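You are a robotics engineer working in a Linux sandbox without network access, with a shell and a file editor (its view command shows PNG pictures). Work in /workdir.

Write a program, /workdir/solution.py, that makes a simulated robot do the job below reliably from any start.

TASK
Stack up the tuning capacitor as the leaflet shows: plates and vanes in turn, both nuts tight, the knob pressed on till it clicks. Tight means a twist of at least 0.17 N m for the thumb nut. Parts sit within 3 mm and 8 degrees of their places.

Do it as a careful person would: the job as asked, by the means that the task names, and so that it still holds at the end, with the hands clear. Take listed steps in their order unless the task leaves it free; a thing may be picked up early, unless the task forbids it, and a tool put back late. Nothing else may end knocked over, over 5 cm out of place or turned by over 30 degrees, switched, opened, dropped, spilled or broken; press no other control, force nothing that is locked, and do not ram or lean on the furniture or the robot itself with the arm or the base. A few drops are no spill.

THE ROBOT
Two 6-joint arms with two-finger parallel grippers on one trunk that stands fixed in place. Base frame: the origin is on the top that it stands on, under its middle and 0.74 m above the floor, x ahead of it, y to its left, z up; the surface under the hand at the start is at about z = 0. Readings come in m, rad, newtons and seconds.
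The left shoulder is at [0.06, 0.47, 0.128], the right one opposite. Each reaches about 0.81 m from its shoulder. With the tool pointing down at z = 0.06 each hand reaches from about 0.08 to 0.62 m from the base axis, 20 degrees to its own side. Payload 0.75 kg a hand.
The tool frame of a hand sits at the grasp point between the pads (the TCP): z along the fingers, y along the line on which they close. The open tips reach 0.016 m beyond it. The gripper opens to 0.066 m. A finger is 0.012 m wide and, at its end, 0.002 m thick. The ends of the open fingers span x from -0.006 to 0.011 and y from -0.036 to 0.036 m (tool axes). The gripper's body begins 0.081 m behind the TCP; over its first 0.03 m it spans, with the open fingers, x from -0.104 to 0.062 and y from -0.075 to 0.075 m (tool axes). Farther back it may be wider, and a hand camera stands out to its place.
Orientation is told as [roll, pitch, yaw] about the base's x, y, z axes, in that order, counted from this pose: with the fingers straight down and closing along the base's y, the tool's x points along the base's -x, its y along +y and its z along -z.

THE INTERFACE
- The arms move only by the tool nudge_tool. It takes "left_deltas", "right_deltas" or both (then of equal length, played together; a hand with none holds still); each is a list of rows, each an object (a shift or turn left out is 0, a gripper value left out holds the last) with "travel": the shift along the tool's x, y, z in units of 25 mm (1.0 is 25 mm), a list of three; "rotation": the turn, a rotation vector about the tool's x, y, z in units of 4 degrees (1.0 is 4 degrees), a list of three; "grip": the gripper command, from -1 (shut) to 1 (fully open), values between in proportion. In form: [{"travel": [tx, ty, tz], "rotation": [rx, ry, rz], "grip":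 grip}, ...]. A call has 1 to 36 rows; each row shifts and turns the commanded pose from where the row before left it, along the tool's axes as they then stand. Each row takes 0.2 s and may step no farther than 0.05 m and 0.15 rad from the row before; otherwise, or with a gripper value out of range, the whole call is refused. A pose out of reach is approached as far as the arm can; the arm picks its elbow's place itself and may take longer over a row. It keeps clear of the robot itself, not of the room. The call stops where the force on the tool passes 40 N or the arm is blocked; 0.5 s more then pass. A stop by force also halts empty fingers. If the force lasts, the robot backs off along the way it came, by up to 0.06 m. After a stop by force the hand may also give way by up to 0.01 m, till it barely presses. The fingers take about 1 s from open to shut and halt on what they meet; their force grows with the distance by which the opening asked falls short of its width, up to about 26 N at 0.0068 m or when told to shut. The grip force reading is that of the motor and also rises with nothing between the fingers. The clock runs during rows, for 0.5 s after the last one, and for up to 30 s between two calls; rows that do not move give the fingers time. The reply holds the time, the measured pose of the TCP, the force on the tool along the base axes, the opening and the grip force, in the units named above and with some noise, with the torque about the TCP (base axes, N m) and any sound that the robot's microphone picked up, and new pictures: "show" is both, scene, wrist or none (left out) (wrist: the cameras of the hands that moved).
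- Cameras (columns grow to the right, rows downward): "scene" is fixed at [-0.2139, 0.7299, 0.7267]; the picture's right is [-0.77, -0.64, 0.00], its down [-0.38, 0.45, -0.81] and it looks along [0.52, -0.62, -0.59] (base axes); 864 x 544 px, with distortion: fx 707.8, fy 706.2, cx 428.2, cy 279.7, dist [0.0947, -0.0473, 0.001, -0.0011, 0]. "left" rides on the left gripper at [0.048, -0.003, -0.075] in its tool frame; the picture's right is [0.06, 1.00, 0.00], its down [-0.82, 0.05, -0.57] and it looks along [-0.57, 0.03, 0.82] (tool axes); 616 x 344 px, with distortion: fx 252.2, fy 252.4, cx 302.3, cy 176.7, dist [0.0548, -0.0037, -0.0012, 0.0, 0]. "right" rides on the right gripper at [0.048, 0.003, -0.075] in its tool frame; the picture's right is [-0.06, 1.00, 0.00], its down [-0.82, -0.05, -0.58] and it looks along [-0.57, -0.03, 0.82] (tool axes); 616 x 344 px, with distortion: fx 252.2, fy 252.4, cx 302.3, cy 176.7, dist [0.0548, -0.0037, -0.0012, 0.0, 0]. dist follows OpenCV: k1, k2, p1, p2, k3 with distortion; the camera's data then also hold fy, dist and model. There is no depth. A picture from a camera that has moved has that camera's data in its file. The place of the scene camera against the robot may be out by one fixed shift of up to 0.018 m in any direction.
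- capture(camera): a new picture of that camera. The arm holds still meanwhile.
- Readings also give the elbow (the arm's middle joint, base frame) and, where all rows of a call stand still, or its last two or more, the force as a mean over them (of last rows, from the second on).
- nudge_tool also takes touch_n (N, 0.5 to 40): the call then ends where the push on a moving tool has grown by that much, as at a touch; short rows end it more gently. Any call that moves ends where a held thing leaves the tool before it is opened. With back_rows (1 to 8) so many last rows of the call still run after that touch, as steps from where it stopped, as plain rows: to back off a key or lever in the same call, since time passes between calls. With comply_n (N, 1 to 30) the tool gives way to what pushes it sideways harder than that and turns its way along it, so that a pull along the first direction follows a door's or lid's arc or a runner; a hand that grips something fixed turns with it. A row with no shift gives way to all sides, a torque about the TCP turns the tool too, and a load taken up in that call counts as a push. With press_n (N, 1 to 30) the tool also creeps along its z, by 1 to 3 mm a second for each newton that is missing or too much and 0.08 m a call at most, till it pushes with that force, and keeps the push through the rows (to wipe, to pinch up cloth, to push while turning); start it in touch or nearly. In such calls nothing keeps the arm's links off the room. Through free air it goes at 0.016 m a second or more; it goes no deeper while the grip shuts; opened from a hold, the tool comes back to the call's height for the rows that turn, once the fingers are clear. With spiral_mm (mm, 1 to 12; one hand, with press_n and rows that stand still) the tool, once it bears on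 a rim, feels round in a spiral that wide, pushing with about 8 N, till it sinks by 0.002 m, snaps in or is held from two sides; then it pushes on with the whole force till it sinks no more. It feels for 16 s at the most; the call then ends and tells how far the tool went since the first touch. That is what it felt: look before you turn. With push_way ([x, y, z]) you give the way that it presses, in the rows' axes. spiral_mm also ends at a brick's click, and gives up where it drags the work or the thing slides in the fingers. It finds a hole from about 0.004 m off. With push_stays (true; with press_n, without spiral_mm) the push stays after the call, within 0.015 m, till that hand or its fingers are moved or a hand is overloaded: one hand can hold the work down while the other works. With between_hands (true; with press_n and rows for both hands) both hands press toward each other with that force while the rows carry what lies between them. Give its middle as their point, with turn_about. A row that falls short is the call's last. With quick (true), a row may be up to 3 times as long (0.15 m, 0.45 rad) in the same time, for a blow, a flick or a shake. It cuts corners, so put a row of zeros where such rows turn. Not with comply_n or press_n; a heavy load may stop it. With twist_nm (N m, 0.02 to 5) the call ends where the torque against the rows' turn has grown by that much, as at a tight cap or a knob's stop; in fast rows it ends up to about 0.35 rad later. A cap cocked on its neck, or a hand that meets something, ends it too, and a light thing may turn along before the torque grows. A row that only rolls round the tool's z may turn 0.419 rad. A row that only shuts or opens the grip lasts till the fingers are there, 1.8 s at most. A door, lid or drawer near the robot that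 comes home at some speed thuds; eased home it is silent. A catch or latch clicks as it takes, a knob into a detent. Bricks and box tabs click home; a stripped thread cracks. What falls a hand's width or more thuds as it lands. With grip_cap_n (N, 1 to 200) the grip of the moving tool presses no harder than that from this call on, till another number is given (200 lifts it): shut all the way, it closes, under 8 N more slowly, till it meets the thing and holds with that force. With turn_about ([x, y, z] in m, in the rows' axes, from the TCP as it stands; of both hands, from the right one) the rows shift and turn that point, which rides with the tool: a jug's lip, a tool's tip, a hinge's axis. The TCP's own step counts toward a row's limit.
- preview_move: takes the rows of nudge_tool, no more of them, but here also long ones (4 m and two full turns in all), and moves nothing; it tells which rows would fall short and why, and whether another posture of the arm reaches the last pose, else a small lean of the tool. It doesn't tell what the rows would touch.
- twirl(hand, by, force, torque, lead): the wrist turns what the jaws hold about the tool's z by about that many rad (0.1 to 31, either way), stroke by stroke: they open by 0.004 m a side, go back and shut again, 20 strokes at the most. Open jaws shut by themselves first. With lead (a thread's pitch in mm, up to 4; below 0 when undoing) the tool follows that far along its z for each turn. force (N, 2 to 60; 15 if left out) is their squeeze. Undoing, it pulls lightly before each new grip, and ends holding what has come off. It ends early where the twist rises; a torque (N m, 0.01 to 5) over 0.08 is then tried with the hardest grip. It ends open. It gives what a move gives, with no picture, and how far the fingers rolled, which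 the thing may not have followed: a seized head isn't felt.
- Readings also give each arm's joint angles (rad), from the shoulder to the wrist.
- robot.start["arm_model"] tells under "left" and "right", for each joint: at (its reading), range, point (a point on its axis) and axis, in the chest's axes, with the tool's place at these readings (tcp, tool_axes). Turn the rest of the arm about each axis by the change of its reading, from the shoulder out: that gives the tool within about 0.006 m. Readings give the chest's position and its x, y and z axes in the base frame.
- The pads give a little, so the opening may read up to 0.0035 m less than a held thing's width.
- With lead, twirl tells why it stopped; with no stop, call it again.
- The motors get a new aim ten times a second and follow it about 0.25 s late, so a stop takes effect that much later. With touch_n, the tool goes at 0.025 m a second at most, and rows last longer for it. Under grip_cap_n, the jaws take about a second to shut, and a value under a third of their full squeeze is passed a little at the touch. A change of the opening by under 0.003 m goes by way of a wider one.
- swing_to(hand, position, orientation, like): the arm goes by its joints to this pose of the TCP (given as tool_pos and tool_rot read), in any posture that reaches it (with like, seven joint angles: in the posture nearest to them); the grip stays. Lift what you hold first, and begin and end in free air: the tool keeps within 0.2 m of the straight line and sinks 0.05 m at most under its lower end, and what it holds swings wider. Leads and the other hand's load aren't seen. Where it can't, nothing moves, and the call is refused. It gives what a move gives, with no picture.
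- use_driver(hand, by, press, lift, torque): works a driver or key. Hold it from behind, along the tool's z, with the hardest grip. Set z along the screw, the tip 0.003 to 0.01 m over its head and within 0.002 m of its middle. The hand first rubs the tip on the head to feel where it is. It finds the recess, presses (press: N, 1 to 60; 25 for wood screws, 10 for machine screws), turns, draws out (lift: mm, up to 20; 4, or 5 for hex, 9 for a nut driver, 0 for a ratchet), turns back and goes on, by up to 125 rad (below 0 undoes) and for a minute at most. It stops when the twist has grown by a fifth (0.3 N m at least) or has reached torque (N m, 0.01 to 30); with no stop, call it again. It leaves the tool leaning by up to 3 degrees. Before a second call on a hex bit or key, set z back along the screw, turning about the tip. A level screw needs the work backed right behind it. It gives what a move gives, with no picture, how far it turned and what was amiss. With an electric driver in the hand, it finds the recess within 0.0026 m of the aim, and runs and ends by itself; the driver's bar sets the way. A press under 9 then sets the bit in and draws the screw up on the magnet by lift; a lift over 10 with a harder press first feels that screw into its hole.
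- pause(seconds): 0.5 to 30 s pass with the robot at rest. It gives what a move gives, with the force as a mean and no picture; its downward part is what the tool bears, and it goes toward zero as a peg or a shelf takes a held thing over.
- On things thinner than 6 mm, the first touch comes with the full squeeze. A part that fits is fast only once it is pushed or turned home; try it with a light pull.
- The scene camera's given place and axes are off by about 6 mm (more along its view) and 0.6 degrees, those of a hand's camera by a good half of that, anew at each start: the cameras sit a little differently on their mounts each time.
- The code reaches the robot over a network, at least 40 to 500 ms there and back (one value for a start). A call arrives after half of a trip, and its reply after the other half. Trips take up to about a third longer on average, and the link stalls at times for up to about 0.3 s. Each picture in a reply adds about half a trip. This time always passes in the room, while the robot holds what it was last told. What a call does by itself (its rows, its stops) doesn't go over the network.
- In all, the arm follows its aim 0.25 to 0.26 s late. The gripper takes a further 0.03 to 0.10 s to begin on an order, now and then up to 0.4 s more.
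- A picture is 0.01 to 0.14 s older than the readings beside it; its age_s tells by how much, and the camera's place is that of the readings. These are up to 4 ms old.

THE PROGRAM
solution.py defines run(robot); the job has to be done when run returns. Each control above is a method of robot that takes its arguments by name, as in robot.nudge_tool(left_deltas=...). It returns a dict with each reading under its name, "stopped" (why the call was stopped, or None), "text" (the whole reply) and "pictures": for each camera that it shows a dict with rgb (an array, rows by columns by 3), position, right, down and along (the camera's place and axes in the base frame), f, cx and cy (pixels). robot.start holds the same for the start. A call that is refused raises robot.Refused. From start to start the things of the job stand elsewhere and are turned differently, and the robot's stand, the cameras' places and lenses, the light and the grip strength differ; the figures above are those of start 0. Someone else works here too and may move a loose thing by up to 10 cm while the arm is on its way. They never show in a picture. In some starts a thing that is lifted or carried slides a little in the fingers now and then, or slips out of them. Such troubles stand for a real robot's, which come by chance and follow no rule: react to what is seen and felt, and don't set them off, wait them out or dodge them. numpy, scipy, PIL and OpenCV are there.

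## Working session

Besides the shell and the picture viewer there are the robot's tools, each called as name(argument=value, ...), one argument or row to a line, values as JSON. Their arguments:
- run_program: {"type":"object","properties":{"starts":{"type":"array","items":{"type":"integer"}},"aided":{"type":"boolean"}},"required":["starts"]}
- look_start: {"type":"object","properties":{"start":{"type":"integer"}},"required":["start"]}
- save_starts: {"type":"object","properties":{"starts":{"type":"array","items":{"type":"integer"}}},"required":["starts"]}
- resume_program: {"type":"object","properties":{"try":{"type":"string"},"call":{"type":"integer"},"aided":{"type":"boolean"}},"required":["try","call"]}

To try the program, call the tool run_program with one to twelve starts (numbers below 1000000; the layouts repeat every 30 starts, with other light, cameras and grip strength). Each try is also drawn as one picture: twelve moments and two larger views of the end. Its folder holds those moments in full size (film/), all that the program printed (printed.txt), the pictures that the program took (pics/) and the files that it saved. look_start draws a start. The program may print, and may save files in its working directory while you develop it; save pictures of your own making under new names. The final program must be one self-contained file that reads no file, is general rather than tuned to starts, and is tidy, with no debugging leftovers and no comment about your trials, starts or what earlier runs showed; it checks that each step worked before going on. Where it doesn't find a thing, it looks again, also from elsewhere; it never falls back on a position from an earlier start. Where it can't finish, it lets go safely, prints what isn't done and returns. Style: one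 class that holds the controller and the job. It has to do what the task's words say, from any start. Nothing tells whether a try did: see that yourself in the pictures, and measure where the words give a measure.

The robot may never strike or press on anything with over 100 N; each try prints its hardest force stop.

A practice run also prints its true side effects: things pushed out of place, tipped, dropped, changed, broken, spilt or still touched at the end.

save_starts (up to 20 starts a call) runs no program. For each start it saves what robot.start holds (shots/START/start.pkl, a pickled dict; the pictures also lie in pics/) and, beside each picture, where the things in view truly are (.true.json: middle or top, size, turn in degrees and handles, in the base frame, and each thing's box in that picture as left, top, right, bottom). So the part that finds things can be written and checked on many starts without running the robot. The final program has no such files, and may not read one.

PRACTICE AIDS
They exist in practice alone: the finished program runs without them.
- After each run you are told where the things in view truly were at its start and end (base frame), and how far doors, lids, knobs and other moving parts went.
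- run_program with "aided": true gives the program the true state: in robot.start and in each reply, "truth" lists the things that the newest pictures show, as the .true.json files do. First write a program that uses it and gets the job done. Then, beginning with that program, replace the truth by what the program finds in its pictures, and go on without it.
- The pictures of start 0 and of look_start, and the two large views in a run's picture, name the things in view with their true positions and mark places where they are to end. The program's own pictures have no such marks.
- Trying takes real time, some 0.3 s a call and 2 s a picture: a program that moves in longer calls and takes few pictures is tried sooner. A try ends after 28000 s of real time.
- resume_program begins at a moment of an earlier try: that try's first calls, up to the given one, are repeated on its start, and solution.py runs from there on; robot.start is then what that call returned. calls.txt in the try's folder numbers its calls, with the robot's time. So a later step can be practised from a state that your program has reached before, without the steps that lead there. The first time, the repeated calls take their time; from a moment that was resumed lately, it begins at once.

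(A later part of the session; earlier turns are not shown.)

```bash
cd /workdir; ls; wc -l src/*.py
```

```text
__pycache__
b.sh
dev.py
exp
kin.py
mont.py
old
pics
pm.py
runs
shots
solution.py
src
st.py
start0
sub.py
tmp
tr.sh
   109 src/a_geom.py
   176 src/b_shape.py
   153 src/c_view.py
    92 src/d_arm.py
   183 src/e_parts.py
    95 src/f_calib.py
    52 src/g_map.py
    95 src/h_find.py
   214 src/m_motion.py
   194 src/n_see.py
   240 src/o_hand.py
   239 src/p_mount.py
   161 src/q_base.py
    56 src/r_parts.py
   141 src/s_job.py
  2200 total
```

```bash
cd /workdir; python3 st.py 027_start2 027_start10 027_start1 027_start6; cat tr.sh; head -c 9000 runs/027_start2/trace.txt
```

```text
027_start2 BccfgDPULLcc| 0pl@68/272:[F]G57+G57+G58+[F]G54+G49+gD+G58+G50+[F]G50+G50+G28+G29+[F]G30+G27+[F]G55+gD+[F]G54+[F]G51+[F]gD+G58 END 682s
027_start10 BccfPULLcc| 0pl@49/229:gpo| 1va@66/282:gpo| 2pl@89/342:G56+g[slip]L+[F]G55+gpD+gpo| 3va@151/528:gpo| 4pl@170/580:G49+gD+gpo| 5va@208/695:gpo| 6pl@226/739:fgpo| 7va@249/828:gpo| 8en@267/876:gpo| 9co@285/922:gpo| 10th@309/983:gpsssssssttto| 11th@373/1165:G0+L+G0+G0+G0+G0+G0+G0+G0+G0+G0+G0+G0+G0+G0+L+fffgps END 2302s
027_start1 BccfgDgDPULLcBcc| 0pl@94/363:gppo| 1va@115/418:gpo| 2pl@134/460:gpo| 3va@152/504:gpo| 4pl@169/542:gppo| 5va@191/598:L+gpo| 6pl@210/643:gpo| 7va@228/686:fgpo| 8en@250/750:gD!!cB[blk]cc+gpo| 9co@317/967:gpo| 10th@342/1022:gpssssssssttto[slip]sosTTo| 11th@458/1289:gD+gpssssssssTTo| 12kn@535/1470:gpo END 1509s
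027_start6 BccfgDPULLcc| 0pl@63/260:gpo| 1va@81/311:gpo| 2pl@101/362:gpo| 3va@120/408:gpo| 4pl@140/460:gpo| 5va@156/501:gpo| 6pl@175/545:g[F]L+fg[slip]L+fgpo| 7va@222/675:gpo| 8en@238/715:gpo| 9co@255/756:gpo| 10th@272/794:gD+gpssssssstTo| 11th@342/983:gD+gpsssssssstTo| 12kn@424/1184:gpo END 1230s
#!/bin/bash
# tr.sh RUN [from to]  : compact trace
grep -v " locate \| below \| load \| base \(left\|right\)\| fingers \| settle \| grasp \(left\|right\)\|s    \[" runs/$1/trace.txt | sed -e 's/; the commanded pose is now the measured one//; s/(the readings are from after the stop)//; s/\(SEAT.*\) (.*/\1/' | awk -v a=${2:-0} -v b=${3:-99999} '$1>=a && $1<=b' | cut -c1-150
15 41s map 0.74 -0.66 0.64 [0.6260 0.0480 0.0000 0.0000 0.0000 0.0250]
15 41s found base 0.84 [0.4 0.0 0.0 -0.0 0.0 -2.8]
16 53s fingers right 0.94
16 53s base right (0.84 440 [-8.8 9.9 5.2 -11.2 -19.4 -4.2])
18 64s fingers right 0.88
18 64s base right (0.78 463 [-4.3 5.4 -0.9 30.9 55.5 -38.1])
20 80s fingers right 0.93
20 80s base right (0.84 526 [-0.2 -0.4 -0.2 -9.6 -2.9 3.8])
22 93s base right (0.85 544 [-0.2231 0.4853 0.9262 -0.1071 -0.0964 0.6013])
22 93s calibrated right [-0.0 0.8 -0.5 -1.2 0.0 4.0] [-2.6 -1.1 4.9] [0.4 0.0 -0.0 0.0 0.0 -2.9]
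24 100s fingers left 0.80
24 100s base left (0.78 526 [0.3 3.5 -9.4 13.4 -14.7 32.8])
26 111s fingers left 0.69
26 111s base left (0.48 596 [10.5 12.8 7.7 65.9 -46.6 1.8])
28 127s fingers left 0.70
28 127s base left (0.77 556 [-7.2 0.6 -1.4 12.1 -11.7 10.2])
30 140s base left (0.87 488 [0.7 -1.9 -1.5 5.9 -0.2 -0.2])
32 150s base left (0.85 588 [5.5 8.5 6.5 23.8 13.0 13.2])
32 150s calibrated left [-0.1 1.1 -1.0 1.5 -0.1 1.4] [2.4 -0.6 -1.7] [0.4 -0.0 -0.0 0.0 -0.0 -2.9]
32 150s map 0.75 -0.64 0.65 [0.6460 0.0160 0.0000 0.0000 0.0000 0.0050]
32 150s locate end plate (0.96 192 [0.2993 0.2111 0.0197] 0.80)
32 150s locate end plate (0.79 192 [0.2992 0.2112 0.0198] 0.80)
32 150s found end plate 16 ((0.94 [0.2993 0.2111 0.0197]))
32 150s locate plate (0.87 294 [0.3431 0.3290 0.0186] 0.66)
32 150s locate plate (0.69 290 [0.3428 0.3302 0.0153] 1.25)
32 150s locate plate (0.90 263 [0.4376 0.3865 0.0224] 6.32)
32 150s locate plate (0.71 274 [0.4379 0.3863 0.0210] 4.82)
32 150s locate plate (0.84 286 [0.1727 0.3588 0.0112] 3.19)
32 150s locate plate (0.67 290 [0.1724 0.3587 0.0090] 1.45)
32 150s locate plate (0.91 214 [0.2810 0.1161 0.0059] 0.73)
32 150s locate plate (0.69 226 [0.2810 0.1164 0.0061] 0.12)
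32 150s locate plate (0.54 185 [0.1896 0.3136 0.0181] 17.12)
32 150s locate plate (0.46 187 [0.1896 0.3145 0.0181] 23.54)
32 150s locate plate (0.48 243 [0.4675 0.3625 0.0031] 22.84)
32 150s locate plate (0.49 236 [0.4659 0.3611 0.0107] 21.06)
32 150s locate plate (0.66 151 [0.3402 0.2931 0.0198] 20.38)
32 150s locate plate (0.50 160 [0.3396 0.2957 0.0227] 22.77)
32 150s locate plate (0.39 172 [0.4662 0.3622 0.0098] 0.89)
32 150s locate plate (0.37 179 [0.4661 0.3650 0.0049] 13.88)
32 150s found plate 16 ((0.93 [0.2810 0.1161 0.0059]) (0.93 [0.4376 0.3865 0.0224]) (0.90 [0.3431 0.3290 0.0186]) (0.79 [0.1727 0.3588 0.0112]))
32 150s locate vane (0.90 161 [0.3813 -0.1515 0.0115] 0.90)
32 150s locate vane (0.92 152 [0.2015 -0.0494 0.0016] 1.76)
32 150s locate vane (0.89 162 [0.3222 -0.3912 0.0120] 23.70)
32 150s locate vane (0.94 126 [0.4095 -0.3852 0.0085] 20.01)
32 150s found vane 12 ((0.99 [0.4095 -0.3852 0.0085]) (0.98 [0.2015 -0.0494 0.0016]) (0.95 [0.3222 -0.3912 0.0120]) (0.94 [0.3813 -0.1515 0.0115]))
32 150s locate knob (0.92 67 [0.1565 -0.3106 0.0100] 1.39)
32 150s locate knob (0.91 67 [0.1572 -0.3099 0.0082] 1.56)
32 150s found knob 34 ((0.93 [0.1565 -0.3106 0.0100]))
32 150s locate thumb nut (0.82 79 [0.1493 0.1163 -0.0038] 0.16)
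32 150s locate thumb nut (0.87 80 [0.1559 0.1179 0.0027] 0.25)
32 150s locate thumb nut (0.93 79 [0.5126 -0.2648 0.0047] 23.67)
32 150s locate thumb nut (0.84 86 [0.5172 -0.2638 0.0038] 22.14)
32 150s found thumb nut 43 ((0.87 [0.5126 -0.2648 0.0047]) (0.86 [0.1559 0.1179 0.0027]))
32 150s locate collar (0.94 73 [0.3525 -0.2358 0.0148] 0.21)
32 150s locate collar (0.88 82 [0.3538 -0.2446 0.0080] 0.66)
32 150s found collar 19 ((0.92 [0.3525 -0.2358 0.0148]))
32 150s shift 35.35 1.78 [-0.1169 0.0022 0.0000] (vane)
32 150s grasp right 9 0.0500 0.41 1.76
34 188s locate vane (0.89 140 [0.2036 -0.0445 0.0067] 1.02)
34 188s grasp right 9 0.0300 0.60 1.02
36 191s locate vane (0.91 145 [0.2036 -0.0445 0.0066] 0.57)
37 194s settle 1 [0.6 1.0 2.3]
38 196s at grasp [-0.0116 0.0023 -0.0649] [-0.4 1.5 -0.3 2.9 3.6 7.6] (-0.10 1.40 2.10)
39 197s shut 0.0513 0.0519
40 200s load (0.85 127 [-0.2 -0.1 0.7 -9.3 7.8 6.5])
40 200s put down vane [0.1202 -0.1200 0.0206]
44 207s shift 35.44 0.58 [-0.1169 0.0022 0.0000] ()
44 207s pull left 0.56 8.06 [0.2889 -0.9565 -0.0413]
49 221s    [-8.0 0.2 6.0] [-6.3 3.3 0.4] [-15.6 -7.6 17.1 -1.5 7.3 -5.8] (14.20 -7.10 -2.60) 0.0079
50 222s    [-10.0 -0.3 6.0] [-13.6 4.9 0.2] [-15.2 -3.5 9.2 -4.0 7.0 2.2] (14.90 -5.60 0.50) 0.0079
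51 223s    [-11.8 -1.1 6.0] [-21.4 4.6 0.4] [-14.7 -4.7 12.4 -2.7 2.8 3.0] (13.80 -1.00 -1.00) 0.0079
52 224s    [-13.6 -1.8 6.0] [-31.5 3.7 0.7] [-11.6 -3.3 11.1 1.7 1.6 -5.0] (16.00 0.60 1.80) 0.0079
53 225s    [-14.9 -2.3 6.0] [-41.8 2.8 0.5] [-11.0 -4.7 12.6 3.1 3.4 -9.5] (18.50 -0.10 0.90) 0.0083
54 226s    [-16.2 -2.6 6.0] [-58.4 0.3 0.2] [1.2 -2.2 7.4 4.6 4.6 0.4] (16.40 -1.60 -1.60) 0.0084
55 227s    [-16.5 -2.5 6.0] [-74.2 -0.1 0.4] [-0.5 -3.1 9.1 7.4 7.7 -9.3] (18.80 -2.90 -1.60) 0.0082
56 228s    [-16.9 -2.2 6.0] [-90.5 -0.1 0.4] [-0.5 -2.8 8.5 10.1 8.3 -11.2] (19.10 -2.50 -0.30) 0.0082
57 229s    [-17.1 -1.9 6.0] [-106.6 -0.5 0.5] [1.8 -6.1 14.9 3.2 3.3 -3.6] (17.50 -3.20 -1.20) 0.0083
58 230s    [-17.5 -1.5 6.0] [-120.4 -1.2 0.3] [11.4 -3.5 10.1 4.5 2.8 0.0] (15.40 -0.80 2.40) 0.0083
62 237s base left (0.77 550 [-1.0 3.3 -2.0 11.0 -1.8 37.9])
64 248s base left (0.81 565 [0.0 -0.6 -1.3 1.3 7.3 4.4])
64 248s calibrated left [-0.2 0.7 -1.0 1.6 -0.1 1.2] [2.5 -0.6 -1.7] [0.3 -0.0 -0.0 0.0 -0.0 -2.8]
66 261s base right (0.85 461 [-1.5 -3.1 1.4 -4.2 -4.6 0.2])
68 272s base right (0.88 495 [-0.5 -1.5 0.9 0.4 -1.4 3.1])
68 272s calibrated right [-0.1 1.5 -0.3 -1.2 -0.0 4.0] [-2.6 -1.1 4.9] [0.3 -0.0 -0.0 -0.0 -0.0 -2.8]
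68 272s shift 0.0000 -1.20 None False
68 272s ===== 0 plate 0
68 272s grasp left 1 0.0200 0.67 0.73
68 272s grasp left 2 0.17 0.56 6.32
68 272s grasp left 1 0.0300 0.48 0.66
68 272s grasp left 2 0.0800 1.28 3.19
68 272s grasp left 1 0.0300 0.48 0.66
70 284s locate plate (0.90 248 [0.3416 0.3255 0.0228] 0.0515)
70 284s grasp left 1 0.0000 0.31 0.0515
72 287s locate plate (0.84 253 [0.3419 0.3258 0.0244] 1.84)
73 289s settle 1 [-1.2 0.9 -1.4]
74 292s STOPPED stopped in row 9 (left hand): the force on the tool passed its limit at 40 N (the readings are from after the stop); the commanded pose is now the measured one
75 293s at grasp [0.1 0.2 1.0] [0.7 4.2 -12.5 -23.3 -4.3 3.1] (-0.20 0.40 0.50)
75 293s shut 0.0570 0.0443
77 296s ===== 0 plate 1
77 296s grasp left 1 0.0200 0.67 0.73
77 296s grasp left 2 0.17 0.48 6.32
77 296s grasp left 2 3.03 3.91 1.17
77 296s grasp left 2 0.0800 1.28 3.19
77 296s grasp left 2 0.17 0.48 6.32
78 299s locate plate (0.90 249 [0.4365 0.3822 0.0237] 4.72)
78 299s grasp left 2 0.12 0.38 4.72
80 302s locate plate (0.86 247 [0.4369 0.3825 0.0241] 4.84)
81 304s settle 1 [-1.6 1.0 -0.4]
82 307s at grasp [0.2067 0.1583 0.2522] [1.1 1.0 -9.5 -1.1 0.6 8.3] (-7.70 3.60 31.60)
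82 307s shut 0.0569 0.0443
84 310s ===== 0 plate 2
84 310s grasp left 1 0.0200 0.61 0.73
84 310s grasp left 1 3.12 4.04 4.77
84 310s grasp left 2 3.03 3.84 1.17
84 310s grasp left 2 0.0800 1.22 3.19
84 310s grasp left 1 0.0200 0.61 0.73
85 314s locate plate (0.91 248 [0.2832 0.1235 0.0080] 0.77)
85 314s grasp left 1 0.0300 0.33 0.77
87 317s locate plate (0.86 248 [0.2834 0.1240 0.0083] 1.03)
88 320s settle 1 [-0.8883 0.7525 0.7442]
89 322s at grasp [0.1047 0.2656 0.1490] [0.1 -0.4 -9.9 3.0 -1.0 -1.7] (-4.50 4.90 26.70)
89 322s shut 0.0576 0.0443
91 325s ===== 0 plate 3
91 325s grasp left 2 3.02 5.56 0.92
91 325s grasp left 1 3.12 3.81 4.77
91 325s grasp left 2 3.03 3.60 1.17
91 325s grasp left 2 0.0800 0.97 3.19
91 325s grasp left 2 0.0800 0.97 3.19
92 331s locate plate (0.90 248 [0.1663 0.3655 0.0084] 0.65)
92 331s grasp left 2 0.0200 1.17 0.65
94 334s locate plate (0.85 247 [0.1662 0.3656 0.0088] 0.61)
96 338s settle 2 [-1.0 -0.0 0.2]
97 342s STOPPED stopped in row 13 (left hand): the force on the tool passed its limit at 48 N (the readings are from after the stop); the commanded pose is now the measured one
98 342s at grasp [-0.0539 0.0682 0.2602] [0.9 -0.9 -11.0 2.7 6.7 5.5] (-0.40 -0.30 0.60)
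98 342s shut 0.0540 0.0443
100 346s ===== 0 plate 4
100 346s grasp left 2 3.02 5.79 0.92
100 346s grasp left 1 3.12 3.75 4.77
100 346s grasp left 2 3.03 3.54 1.17
100 346s grasp left 3 3.82 6.86 0.64
100 346s grasp left 2 3.03 3.54 1.17
101 351s locate plate (0.93 248 [0.3376 0.3320 0.0232] 0.84)
101 351s grasp left 2 3.02 3.42 0.84
103 354s locate plate (0.84 247 [0.3375 0.3327 0.0232] 0.77)
104 356s settle 1 [-0.5166 0.7810 -0.4814]
105 359s at grasp [-0.0402 0.3816 0.0044] [1.3 -5.8 -12.9 28.1 14.2 4.6] (-5.70 4.50 29.60)
105 359s shut 0.0488 0.0443
107 362s ===== 0 plate 5
107 362s grasp left 2 3.02 5.73 0.92
107 362s grasp left 1 3.12 3.65 4.77
107 362s grasp left 26 2.02 6.31 0.79
107 362s grasp left 3 3.82 6.84 0.64
107 362s grasp left 1 3.12 3.65 4.77
108 367s locate plate (0.92 249 [0.4284 0.3837 0.0227] 5.12)
108 367s grasp left 1 3.13 3.59 5.12
110 370s locate plate (0.89 248 [0.4278 0.3837 0.0231] 5.19)
111 372s settle 1 [-0.0329 0.0959 0.9374]
112 374s at grasp [-0.2571 -0.0462 0.2613] [2.3 -3.1 -4.1 6.9
```

```bash
cd /workdir; cat src/f_calib.py src/n_see.py
```

```text
# ---------------------------------------------------------------- calibration

ERROR_SPREAD = np.r_[[0.03] * 6, 1e-4, 0.002, 0.002, 0.008, 0.008, 1e-4, [0.003] * 3, [0.004] * 3]
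STAND_SPREAD = np.array([0.004, 0.012, 0.002])
FLAT_SPREAD = np.array([0.1, 0.1, 0.0003, 0.001, 0.001, 0.5])


def covariance(fit, slack):
    """The uncertainty of a fit in the body's axes, widened by slack for what the edges do not tell."""
    return np.linalg.inv(fit.information / 2 + np.diag([1e3] * 3 + [4] * 3)) + np.diag(np.square(slack))


def adjust(arms, sightings, marks):
    """Finds the arms' errors and the poses of the marks that best explain the sightings of marks and fingers."""
    def unpack(x):
        return ({arm.hand: np.r_[e, x[36:39]] for arm, e in zip(arms, x[:36].reshape(2, 18))},
                [flat(*T[:2, 3], yaw_of(T)) @ twist(d) for T, d in zip(marks, x[39:].reshape(-1, 6))])

    def misfit(x):
        errors, placed = unpack(x)
        seats = {arm.hand: camera_seat(arm, errors[arm.hand]) for arm in arms}
        out = [x / spread]
        for s in sightings:
            seen = seats[s.arm.hand] @ s.T
            if s.mark is not None:
                seen = inv(placed[s.mark]) @ true_tool(s.arm, s.q, errors[s.arm.hand]) @ seen
            r = s.weight @ twist_of(seen)
            out.append(r / (1 + r @ r / 30) ** 0.25)
        return np.concatenate(out)

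    spread = np.r_[ERROR_SPREAD, ERROR_SPREAD, STAND_SPREAD, np.tile(FLAT_SPREAD, len(marks))]
    start = np.r_[arms[0].errors[:18], arms[1].errors, np.zeros(6 * len(marks))]
    errors, placed = unpack(least_squares(misfit, start, x_scale=np.minimum(spread, 0.01), ftol=1e-4, max_nfev=25).x)
    for arm in arms:
        arm.errors = errors[arm.hand]
    return placed


def sighting_of(view, fit, mark, slack):
    weight = np.linalg.cholesky(np.linalg.inv(covariance(fit, slack))).T
    return Record(arm=view.arm, q=view.q, T=fit.T, mark=mark, weight=weight)


def next_viewpoint(options, taken):
    """Of these viewpoints, a steep one in a posture unlike the readings that were taken before."""
    def novelty(q):
        return min((norm((q - before) * (3, 2, 2, 2, 2, 0.8)) for before in taken), default=-0.2 * abs(q[5]))

    return max(options, key=lambda option: novelty(option.q) - option.lean - 1.5 * option.way[2])


def mask_fingers(view, seat, width):
    corners = np.array([(7.95, 0, 17.5), (-2.24, 0, 17.05), (-21.26, 5.22, -35), (-27, 7, -50), (-30, 90, -60),
                        (18.6, 90, -31.5), (18.6, 50, -31.5), (18.0, 23, -31), (16.09, 20.02, -25)]) * MM
    hidden = np.zeros_like(view.clear)
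    for side in (-1, 1):
        pixels = project(view, apply(inv(seat), (corners + (0, width / 2, 0)) * (1, side, 1)))
        cv2.fillPoly(hidden, [np.rint(pixels).astype(np.int32)], 1)
    view.clear[cv2.dilate(hidden, np.ones((7, 7), np.uint8)) > 0] = 0
    view.responses = None


def best_fit(view, shape, guesses, span, sigma, covers=(), keep=5):
    """The best of the fits that start from the most promising of these guesses (camera frame)."""
    fits = [fit_shape(view, shape, T, sigma, (5, 4, 3, 2, 2, 1.5), covers)
            for T in search(view, shape, guesses, span, keep, covers)]
    return max(fits, key=lambda fit: fit.score * min(fit.count, 40), default=None)


def plainer(plain, free):
    """A round thing's lean is hard to see: the fit with the lean as expected wins unless it is clearly worse."""
    return plain if free is None or plain is not None and plain.score > free.score - 0.09 else free


def placed_fit(view, kind, fit):
    """A fit in the base frame, with its uncertainty in the base's axes; small things are unsure in depth."""
    T = view.T @ fit.T
    both = np.kron(np.eye(2), T[:3, :3])
    depth = np.r_[T[:3, 3] - view.T[:3, 3], 0, 0, 0] * 0.00015 / kind.radius
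    spread = both @ covariance(fit, [0.0004] * 3 + [0.004] * 3) @ both.T + np.outer(depth, depth)
    return Record(T=T, spread=spread, score=fit.score)


def fuse(kind, a, b):
    """The pose that agrees best with two fits of the same part; the later one, b, if they disagree."""
    rot = align(a.T[:3, 2], b.T[:3, 2]) if kind.round else b.T[:3, :3] @ a.T[:3, :3].T
    step = np.r_[b.T[:3, 3] - a.T[:3, 3], turn_of(rot)]
    weighed = np.linalg.solve(a.spread + b.spread, step)
    if step @ weighed > 60:
        return b
    step = a.spread @ weighed
    return Record(T=pose(turn(step[3:]) @ a.T[:3, :3], a.T[:3, 3] + step[:3]), score=max(a.score, b.score),
                  spread=a.spread @ np.linalg.solve(a.spread + b.spread, b.spread))

    # ------------------------------------------------------------ seeing

    def look(self, arm, q=None, **options):
        """Travels to q, if given, and takes a picture with the hand's camera."""
        if q is None or not self.travel(arm, q, show='wrist', still=2, **options):
            self.send(arm, [], still=1 + 2 * bool(options), show='wrist', **options)
        return self.wrist_view(arm, self.reply)

    def wrist_view(self, arm, reply):
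        view = view_of(reply['pictures'][arm.hand])
        view.arm, view.q, view.width = arm, arm.q, arm.width
        view.T = true_tool(arm, arm.q) @ camera_seat(arm)
        mask_fingers(view, camera_seat(arm), max(arm.width, 0.002))
        view.mat = mat_mask(view)
        view.mat_colour = np.log(np.median(view.image[view.mat], 0) + 4) if view.mat.any() else np.log(np.full(3, 100))
        return view

    def survey(self, turned=0.0, height=0.3):
        """Pictures from high up that together show the whole table."""
        views = []
        for arm in self.arms:
            self.make_way(arm)
            poses = [pose(rot_z(heading * arm.side + turned) @ DOWN, (x, y * arm.side, height)) for x, y, heading in SURVEY]
            readings = [q for q in (readings_for(arm, T) for T in poses) if q is not None and self.clearance(arm, q) > 0.02]
            views += [self.look(arm, q, grip=OPEN) for q in sorted(readings, key=lambda q: q[5])]
        return views

    def look_around(self, target, distance, count):
        """Pictures of a place from count sides, taken by the nearer arm."""
        arm = min(self.arms, key=lambda arm: norm(arm.shoulder - target))
        options, views = self.viewpoints(arm, target, distance, 18 * DEG, 0.02), []
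        self.make_way(arm)
        while options and len(views) < count:
            views.append(self.look(arm, next_viewpoint(options, [view.q for view in views]).q, grip=OPEN))
        return views

    def map_table(self, views):
        """Finds the bare mat, the walls at its edges and the leaflet, by what is now known of the arms."""
        for view in views:
            view.T = true_tool(view.arm, view.q) @ camera_seat(view.arm)
        self.mat = np.any([mat_at(view, GRID) > 0 for view in views], 0)
        solid = cv2.morphologyEx(self.mat.astype(np.uint8), cv2.MORPH_OPEN, np.ones((5, 5)))
        self.back_wall = GRID[solid.sum(1) > 25, 0, 0].max()
        self.side_wall = GRID[0, solid.sum(0) > 25, 1].min()
        self.table_edge = GRID[0, solid.sum(0) > 25, 1].max()
        self.leaflet = fit_leaflet(views)
        self.say('map', self.back_wall, self.side_wall, self.table_edge, twist_of(self.leaflet))  #dbg

    def viewpoints(self, arm, target, distance, angle, margin):
        """Readings from which the camera sees target at this distance, this angle off the tool's axis."""
        outward = rot_z(np.arctan2(*(target - arm.shoulder)[1::-1]))
        sight = np.array([-np.sin(angle), 0, np.cos(angle)])
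        found = []
        for lean, sideways in itertools.product((0, -0.35, 0.3, 0.6, 0.85), (0, -0.3, 0.3)):
            for heading in np.arange(-5, 6) * 0.55:
                rot = outward @ turn((sideways, -lean, 0)) @ rot_z(heading) @ DOWN
                way = rot @ sight
                T = pose(rot, target - distance * way - rot @ arm.seat[:3, 3])
                q = readings_for(arm, T) if way[2] < -0.55 and T[2, 3] > 0.045 + margin else None
                if q is not None and self.clearance(arm, q) > margin:
                    found.append(Record(q=q, way=way, lean=np.hypot(lean, sideways)))
        return found

    def sight_fingers(self, arm, view):
        """Measures how the camera sits on the hand from the outline of the fingers."""
        bare = Record(**{**vars(view), 'clear': np.pad(np.ones_like(view.clear)[4:-4, 4:-4], 4), 'responses': None})
        guesses = [inv(camera_seat(arm)) @ shift(z=z) for z in (-0.004, 0, 0.004)]
        fit = best_fit(bare, finger_shape(view.width), guesses, 20, [0.004] * 3 + [0.005] * 3)
        if fit is not None and fit.score > 0.55:
            self.sightings.append(sighting_of(view, fit, None, [0.0001] * 3 + [0.001] * 3))
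        self.say('fingers', arm.hand, fit and fit.score)  #dbg

    def sight_base(self, view, doubt):
        """Fits the base in a wrist view, where it is expected within doubt (m); None if it is not there."""
        T = inv(view.T) @ self.base
        steps = (-1, 0, 1) if doubt > 0.006 else (0,)
        guesses = [turned_about(T @ shift(z=0.5 * doubt * z), BASE.middle, turn(np.array(tip) * min(2 * doubt, 0.06)))
                   for z in steps for tip in itertools.product(steps, repeat=3)]
        span = min(doubt * view.f[0] / norm(T[:3, 3]) * 1.5 + 3, 60)
        fit = best_fit(view, stacked_shape(self.stack), guesses, span, [0.01] * 3 + [0.1] * 3)
        self.say('base', view.arm.hand, fit and (fit.score, fit.count, twist_of(inv(T) @ fit.T) * 1e3))  #dbg
        return fit if fit is not None and fit.score > 0.5 and fit.count > 60 else None

    def calibrate(self, arm, count, doubt):
        """Looks at the base from count sides, and learns from that where the base, the tool and the camera are."""
        self.make_way(arm)
        taken, good = [], 0
        while good < count and len(taken) < 2 + 2 * good:
            target = apply(self.base, (0, 0, 0.03))
            options = (self.viewpoints(arm, target, 0.22, 20 * DEG, 0.015 + doubt)
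                       or self.viewpoints(arm, target, 0.3, 30 * DEG, 0.015 + doubt))
            if not options:
                break
            taken.append(next_viewpoint(options, taken).q)
            view = self.look(arm, taken[-1], grip=OPEN)
            if sum(s.arm is arm and s.mark is None for s in self.sightings) < 3:
                self.sight_fingers(arm, view)
            fit = self.sight_base(view, doubt)
            if fit is not None:
                self.sightings.append(sighting_of(view, fit, len(self.marks) - 1, [0.0003] * 3 + [0.002] * 3))
                self.marks = adjust(self.arms, self.sightings, self.marks)
                self.base = self.marks[-1]
                good += 1
                doubt = max(0.005, doubt / 2.2)
        self.say('calibrated', arm.hand, arm.errors[:6] / DEG, arm.errors[12:15] * 1e3, twist_of(self.base))  #dbg
        return good >= min(count, 3)

    def locate(self, view, kind, T, doubt, thorough):
        """Fits a loose part that is expected within doubt (m) of T; thorough, it tries all leans and turns."""
        middle = apply(T, kind.middle)
        if not thorough:
            rotations = [T[:3, :3] @ turn(tip) for tip in 0.1 * np.vstack([np.zeros(3), np.eye(3), -np.eye(3)])]
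            heights = middle[2] + np.array([-0.003, 0.003])
        else:
            leans = (0.2, 0.45, 0.8, 1.57) + (2.4,) * (kind is NUT) if kind.round else (0.2, 0.42)
            tips = [np.eye(3)] + [turn(rot_z(a)[:, 0] * lean) for lean in leans
                                  for a in np.arange(0, 6.2, np.pi / (8 if lean == 1.57 else 4))]
            yaws = (0,) if kind.round else yaw_of(T) + np.array([-0.09, 0, 0.09])
            rotations = [tip @ rot_z(yaw) for tip in tips for yaw in yaws]
            heights = (0.006, 0.014, 0.022) if kind.round else (0.008, 0.019)
        back = inv(view.T)
        guesses = [back @ pose(rot, (*middle[:2], z) - rot @ kind.middle) for rot in rotations for z in heights]
        span = min(doubt * view.f[0] / norm(apply(back, middle)) + 3, 50)
        covers = [] if self.base is None else [(BASE.shape, back @ self.base)]
        fit = best_fit(view, kind.shape, guesses, span, [0.01] * 3 + [0.2] * 3, covers, 8)
        if kind.round:
            upright = [back @ shift(*middle[:2], z - kind.middle[2]) for z in heights]
            fit = plainer(best_fit(view, kind.shape, upright, span, [0.01] * 3 + [0.005] * 3, covers), fit)
            if kind is NUT and fit is not None and norm(fit.T[:3, 3]) < 0.24:
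                overturned = [turned_about(T, kind.middle, rot_y(np.pi)) for T in upright]
                other = best_fit(view, kind.shape, overturned, span, [0.01] * 3 + [0.005] * 3, covers)
                fit = other if other is not None and other.score > max(0.62, fit.score - 0.12) else fit
        self.say('locate', kind.name, fit and (fit.score, fit.count, apply(view.T @ fit.T, kind.middle), tilt_of(view.T @ fit.T) / DEG))  #dbg
        if fit is None or fit.score < kind.least_score or fit.count < 25:
            return None
        return placed_fit(view, kind, fit)

    def sight_part(self, view, part, least):
        """Improves what is known of a part's pose by a close view; tells whether the part is there."""
        seen = self.locate(view, part.kind, part.T, 0.005, False) if part.views else None
        if seen is None or seen.score < 0.7:
            fits = [seen, self.locate(view, part.kind, part.T, 0.015, True)]
            seen = max((fit for fit in fits if fit is not None), key=lambda fit: fit.score, default=None)
        if seen is None or seen.score < least or seen.score + colour_merit(view, part.kind, seen.T) < part.kind.least_score - 0.08:
            return False
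        seen = seen if part.spread is None else fuse(part.kind, part, seen)
        part.T, part.spread, part.score, part.views = seen.T, seen.spread, seen.score, part.views[-3:] + [view]
        sight = apply(part.T, part.kind.middle) - view.T[:3, 3]
        part.T = shift(*sight / sight[2] * max(0.0, -0.001 - lowest_point(part))) @ part.T
        return True

    def examine(self, part):
        """Looks from several sides at a small part that shows poorly from above; tells whether it is there."""
        def score(view):
            fit = self.locate(view, part.kind, part.T, 0.015, True)
            return 0 if fit is None else fit.score

        views = self.look_around(apply(part.T, part.kind.middle), 0.17, 3) if part.kind.round else []
        part.spread = None
        return bool(views) and self.sight_part(max(views, key=score), part, part.kind.sure_score - 0.05)

    def base_below(self, view):
        """The base's pose as the hand over it sees it, past the part that it carries; None if it is not there."""
        load = view.arm.load
        covers = [] if load is None else [(load.kind.shape, inv(camera_seat(view.arm)) @ load.T)]
        expected = inv(view.T) @ self.base
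        sigma = (0.003, 0.003, 0.001, 0.004, 0.004, 0.03)
        for span, turns, least in ((12, 1, 0.5), (40, 4, 0.65)):
            guesses = [expected @ flat(0, 0, yaw) for yaw in np.arange(-turns, turns + 1) * 0.035]
            fit = best_fit(view, stacked_shape(self.stack), guesses, span, sigma, covers, 2)
            self.say('below', fit and (fit.score, fit.count, twist_of(inv(expected) @ fit.T) * 1e3))  #dbg
            if fit is not None and fit.score > least and fit.count > 25:
                seen = view.T @ fit.T
                if fit.count > 50 and np.linalg.norm(apply(seen, PINS) - apply(self.base, PINS), axis=1).max() > 0.005:
                    self.base = flat(*seen[:2, 3], yaw_of(seen))
                return seen
        return None

    def inspect_load(self, view, doubt):
        """Measures how the carried part sits in the hand; tells whether it is there."""
        arm, load = view.arm, view.arm.load
        seat = camera_seat(arm)
        contact = apply(inv(load.T), (0.003, 0, TIP - 0.004))
        tips = np.vstack([np.zeros(3), np.eye(3), -np.eye(3), 2 * np.eye(3)[:2], -2 * np.eye(3)[:2]]) * 20 * doubt
        guesses = [inv(seat) @ shift(z=z) @ turned_about(load.T, contact, turn(tip)) for tip in tips for z in (-doubt / 2, doubt / 2)]
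        fit = best_fit(view, load.kind.shape, guesses, 3 + doubt * 3500, [0.003] * 3 + [0.1] * 3)
        if load.kind.round:
            fit = plainer(best_fit(view, load.kind.shape, guesses[:2], 3 + doubt * 3500, [0.003] * 3 + [0.005] * 3), fit)
        self.say('load', fit and (fit.score, fit.count, twist_of(inv(load.T) @ seat @ fit.T) * 1e3))  #dbg
        if fit is None or fit.score < load.kind.least_score - 0.1 or fit.count < 15:
            return False
        load.T = seat @ fit.T
        return True
```

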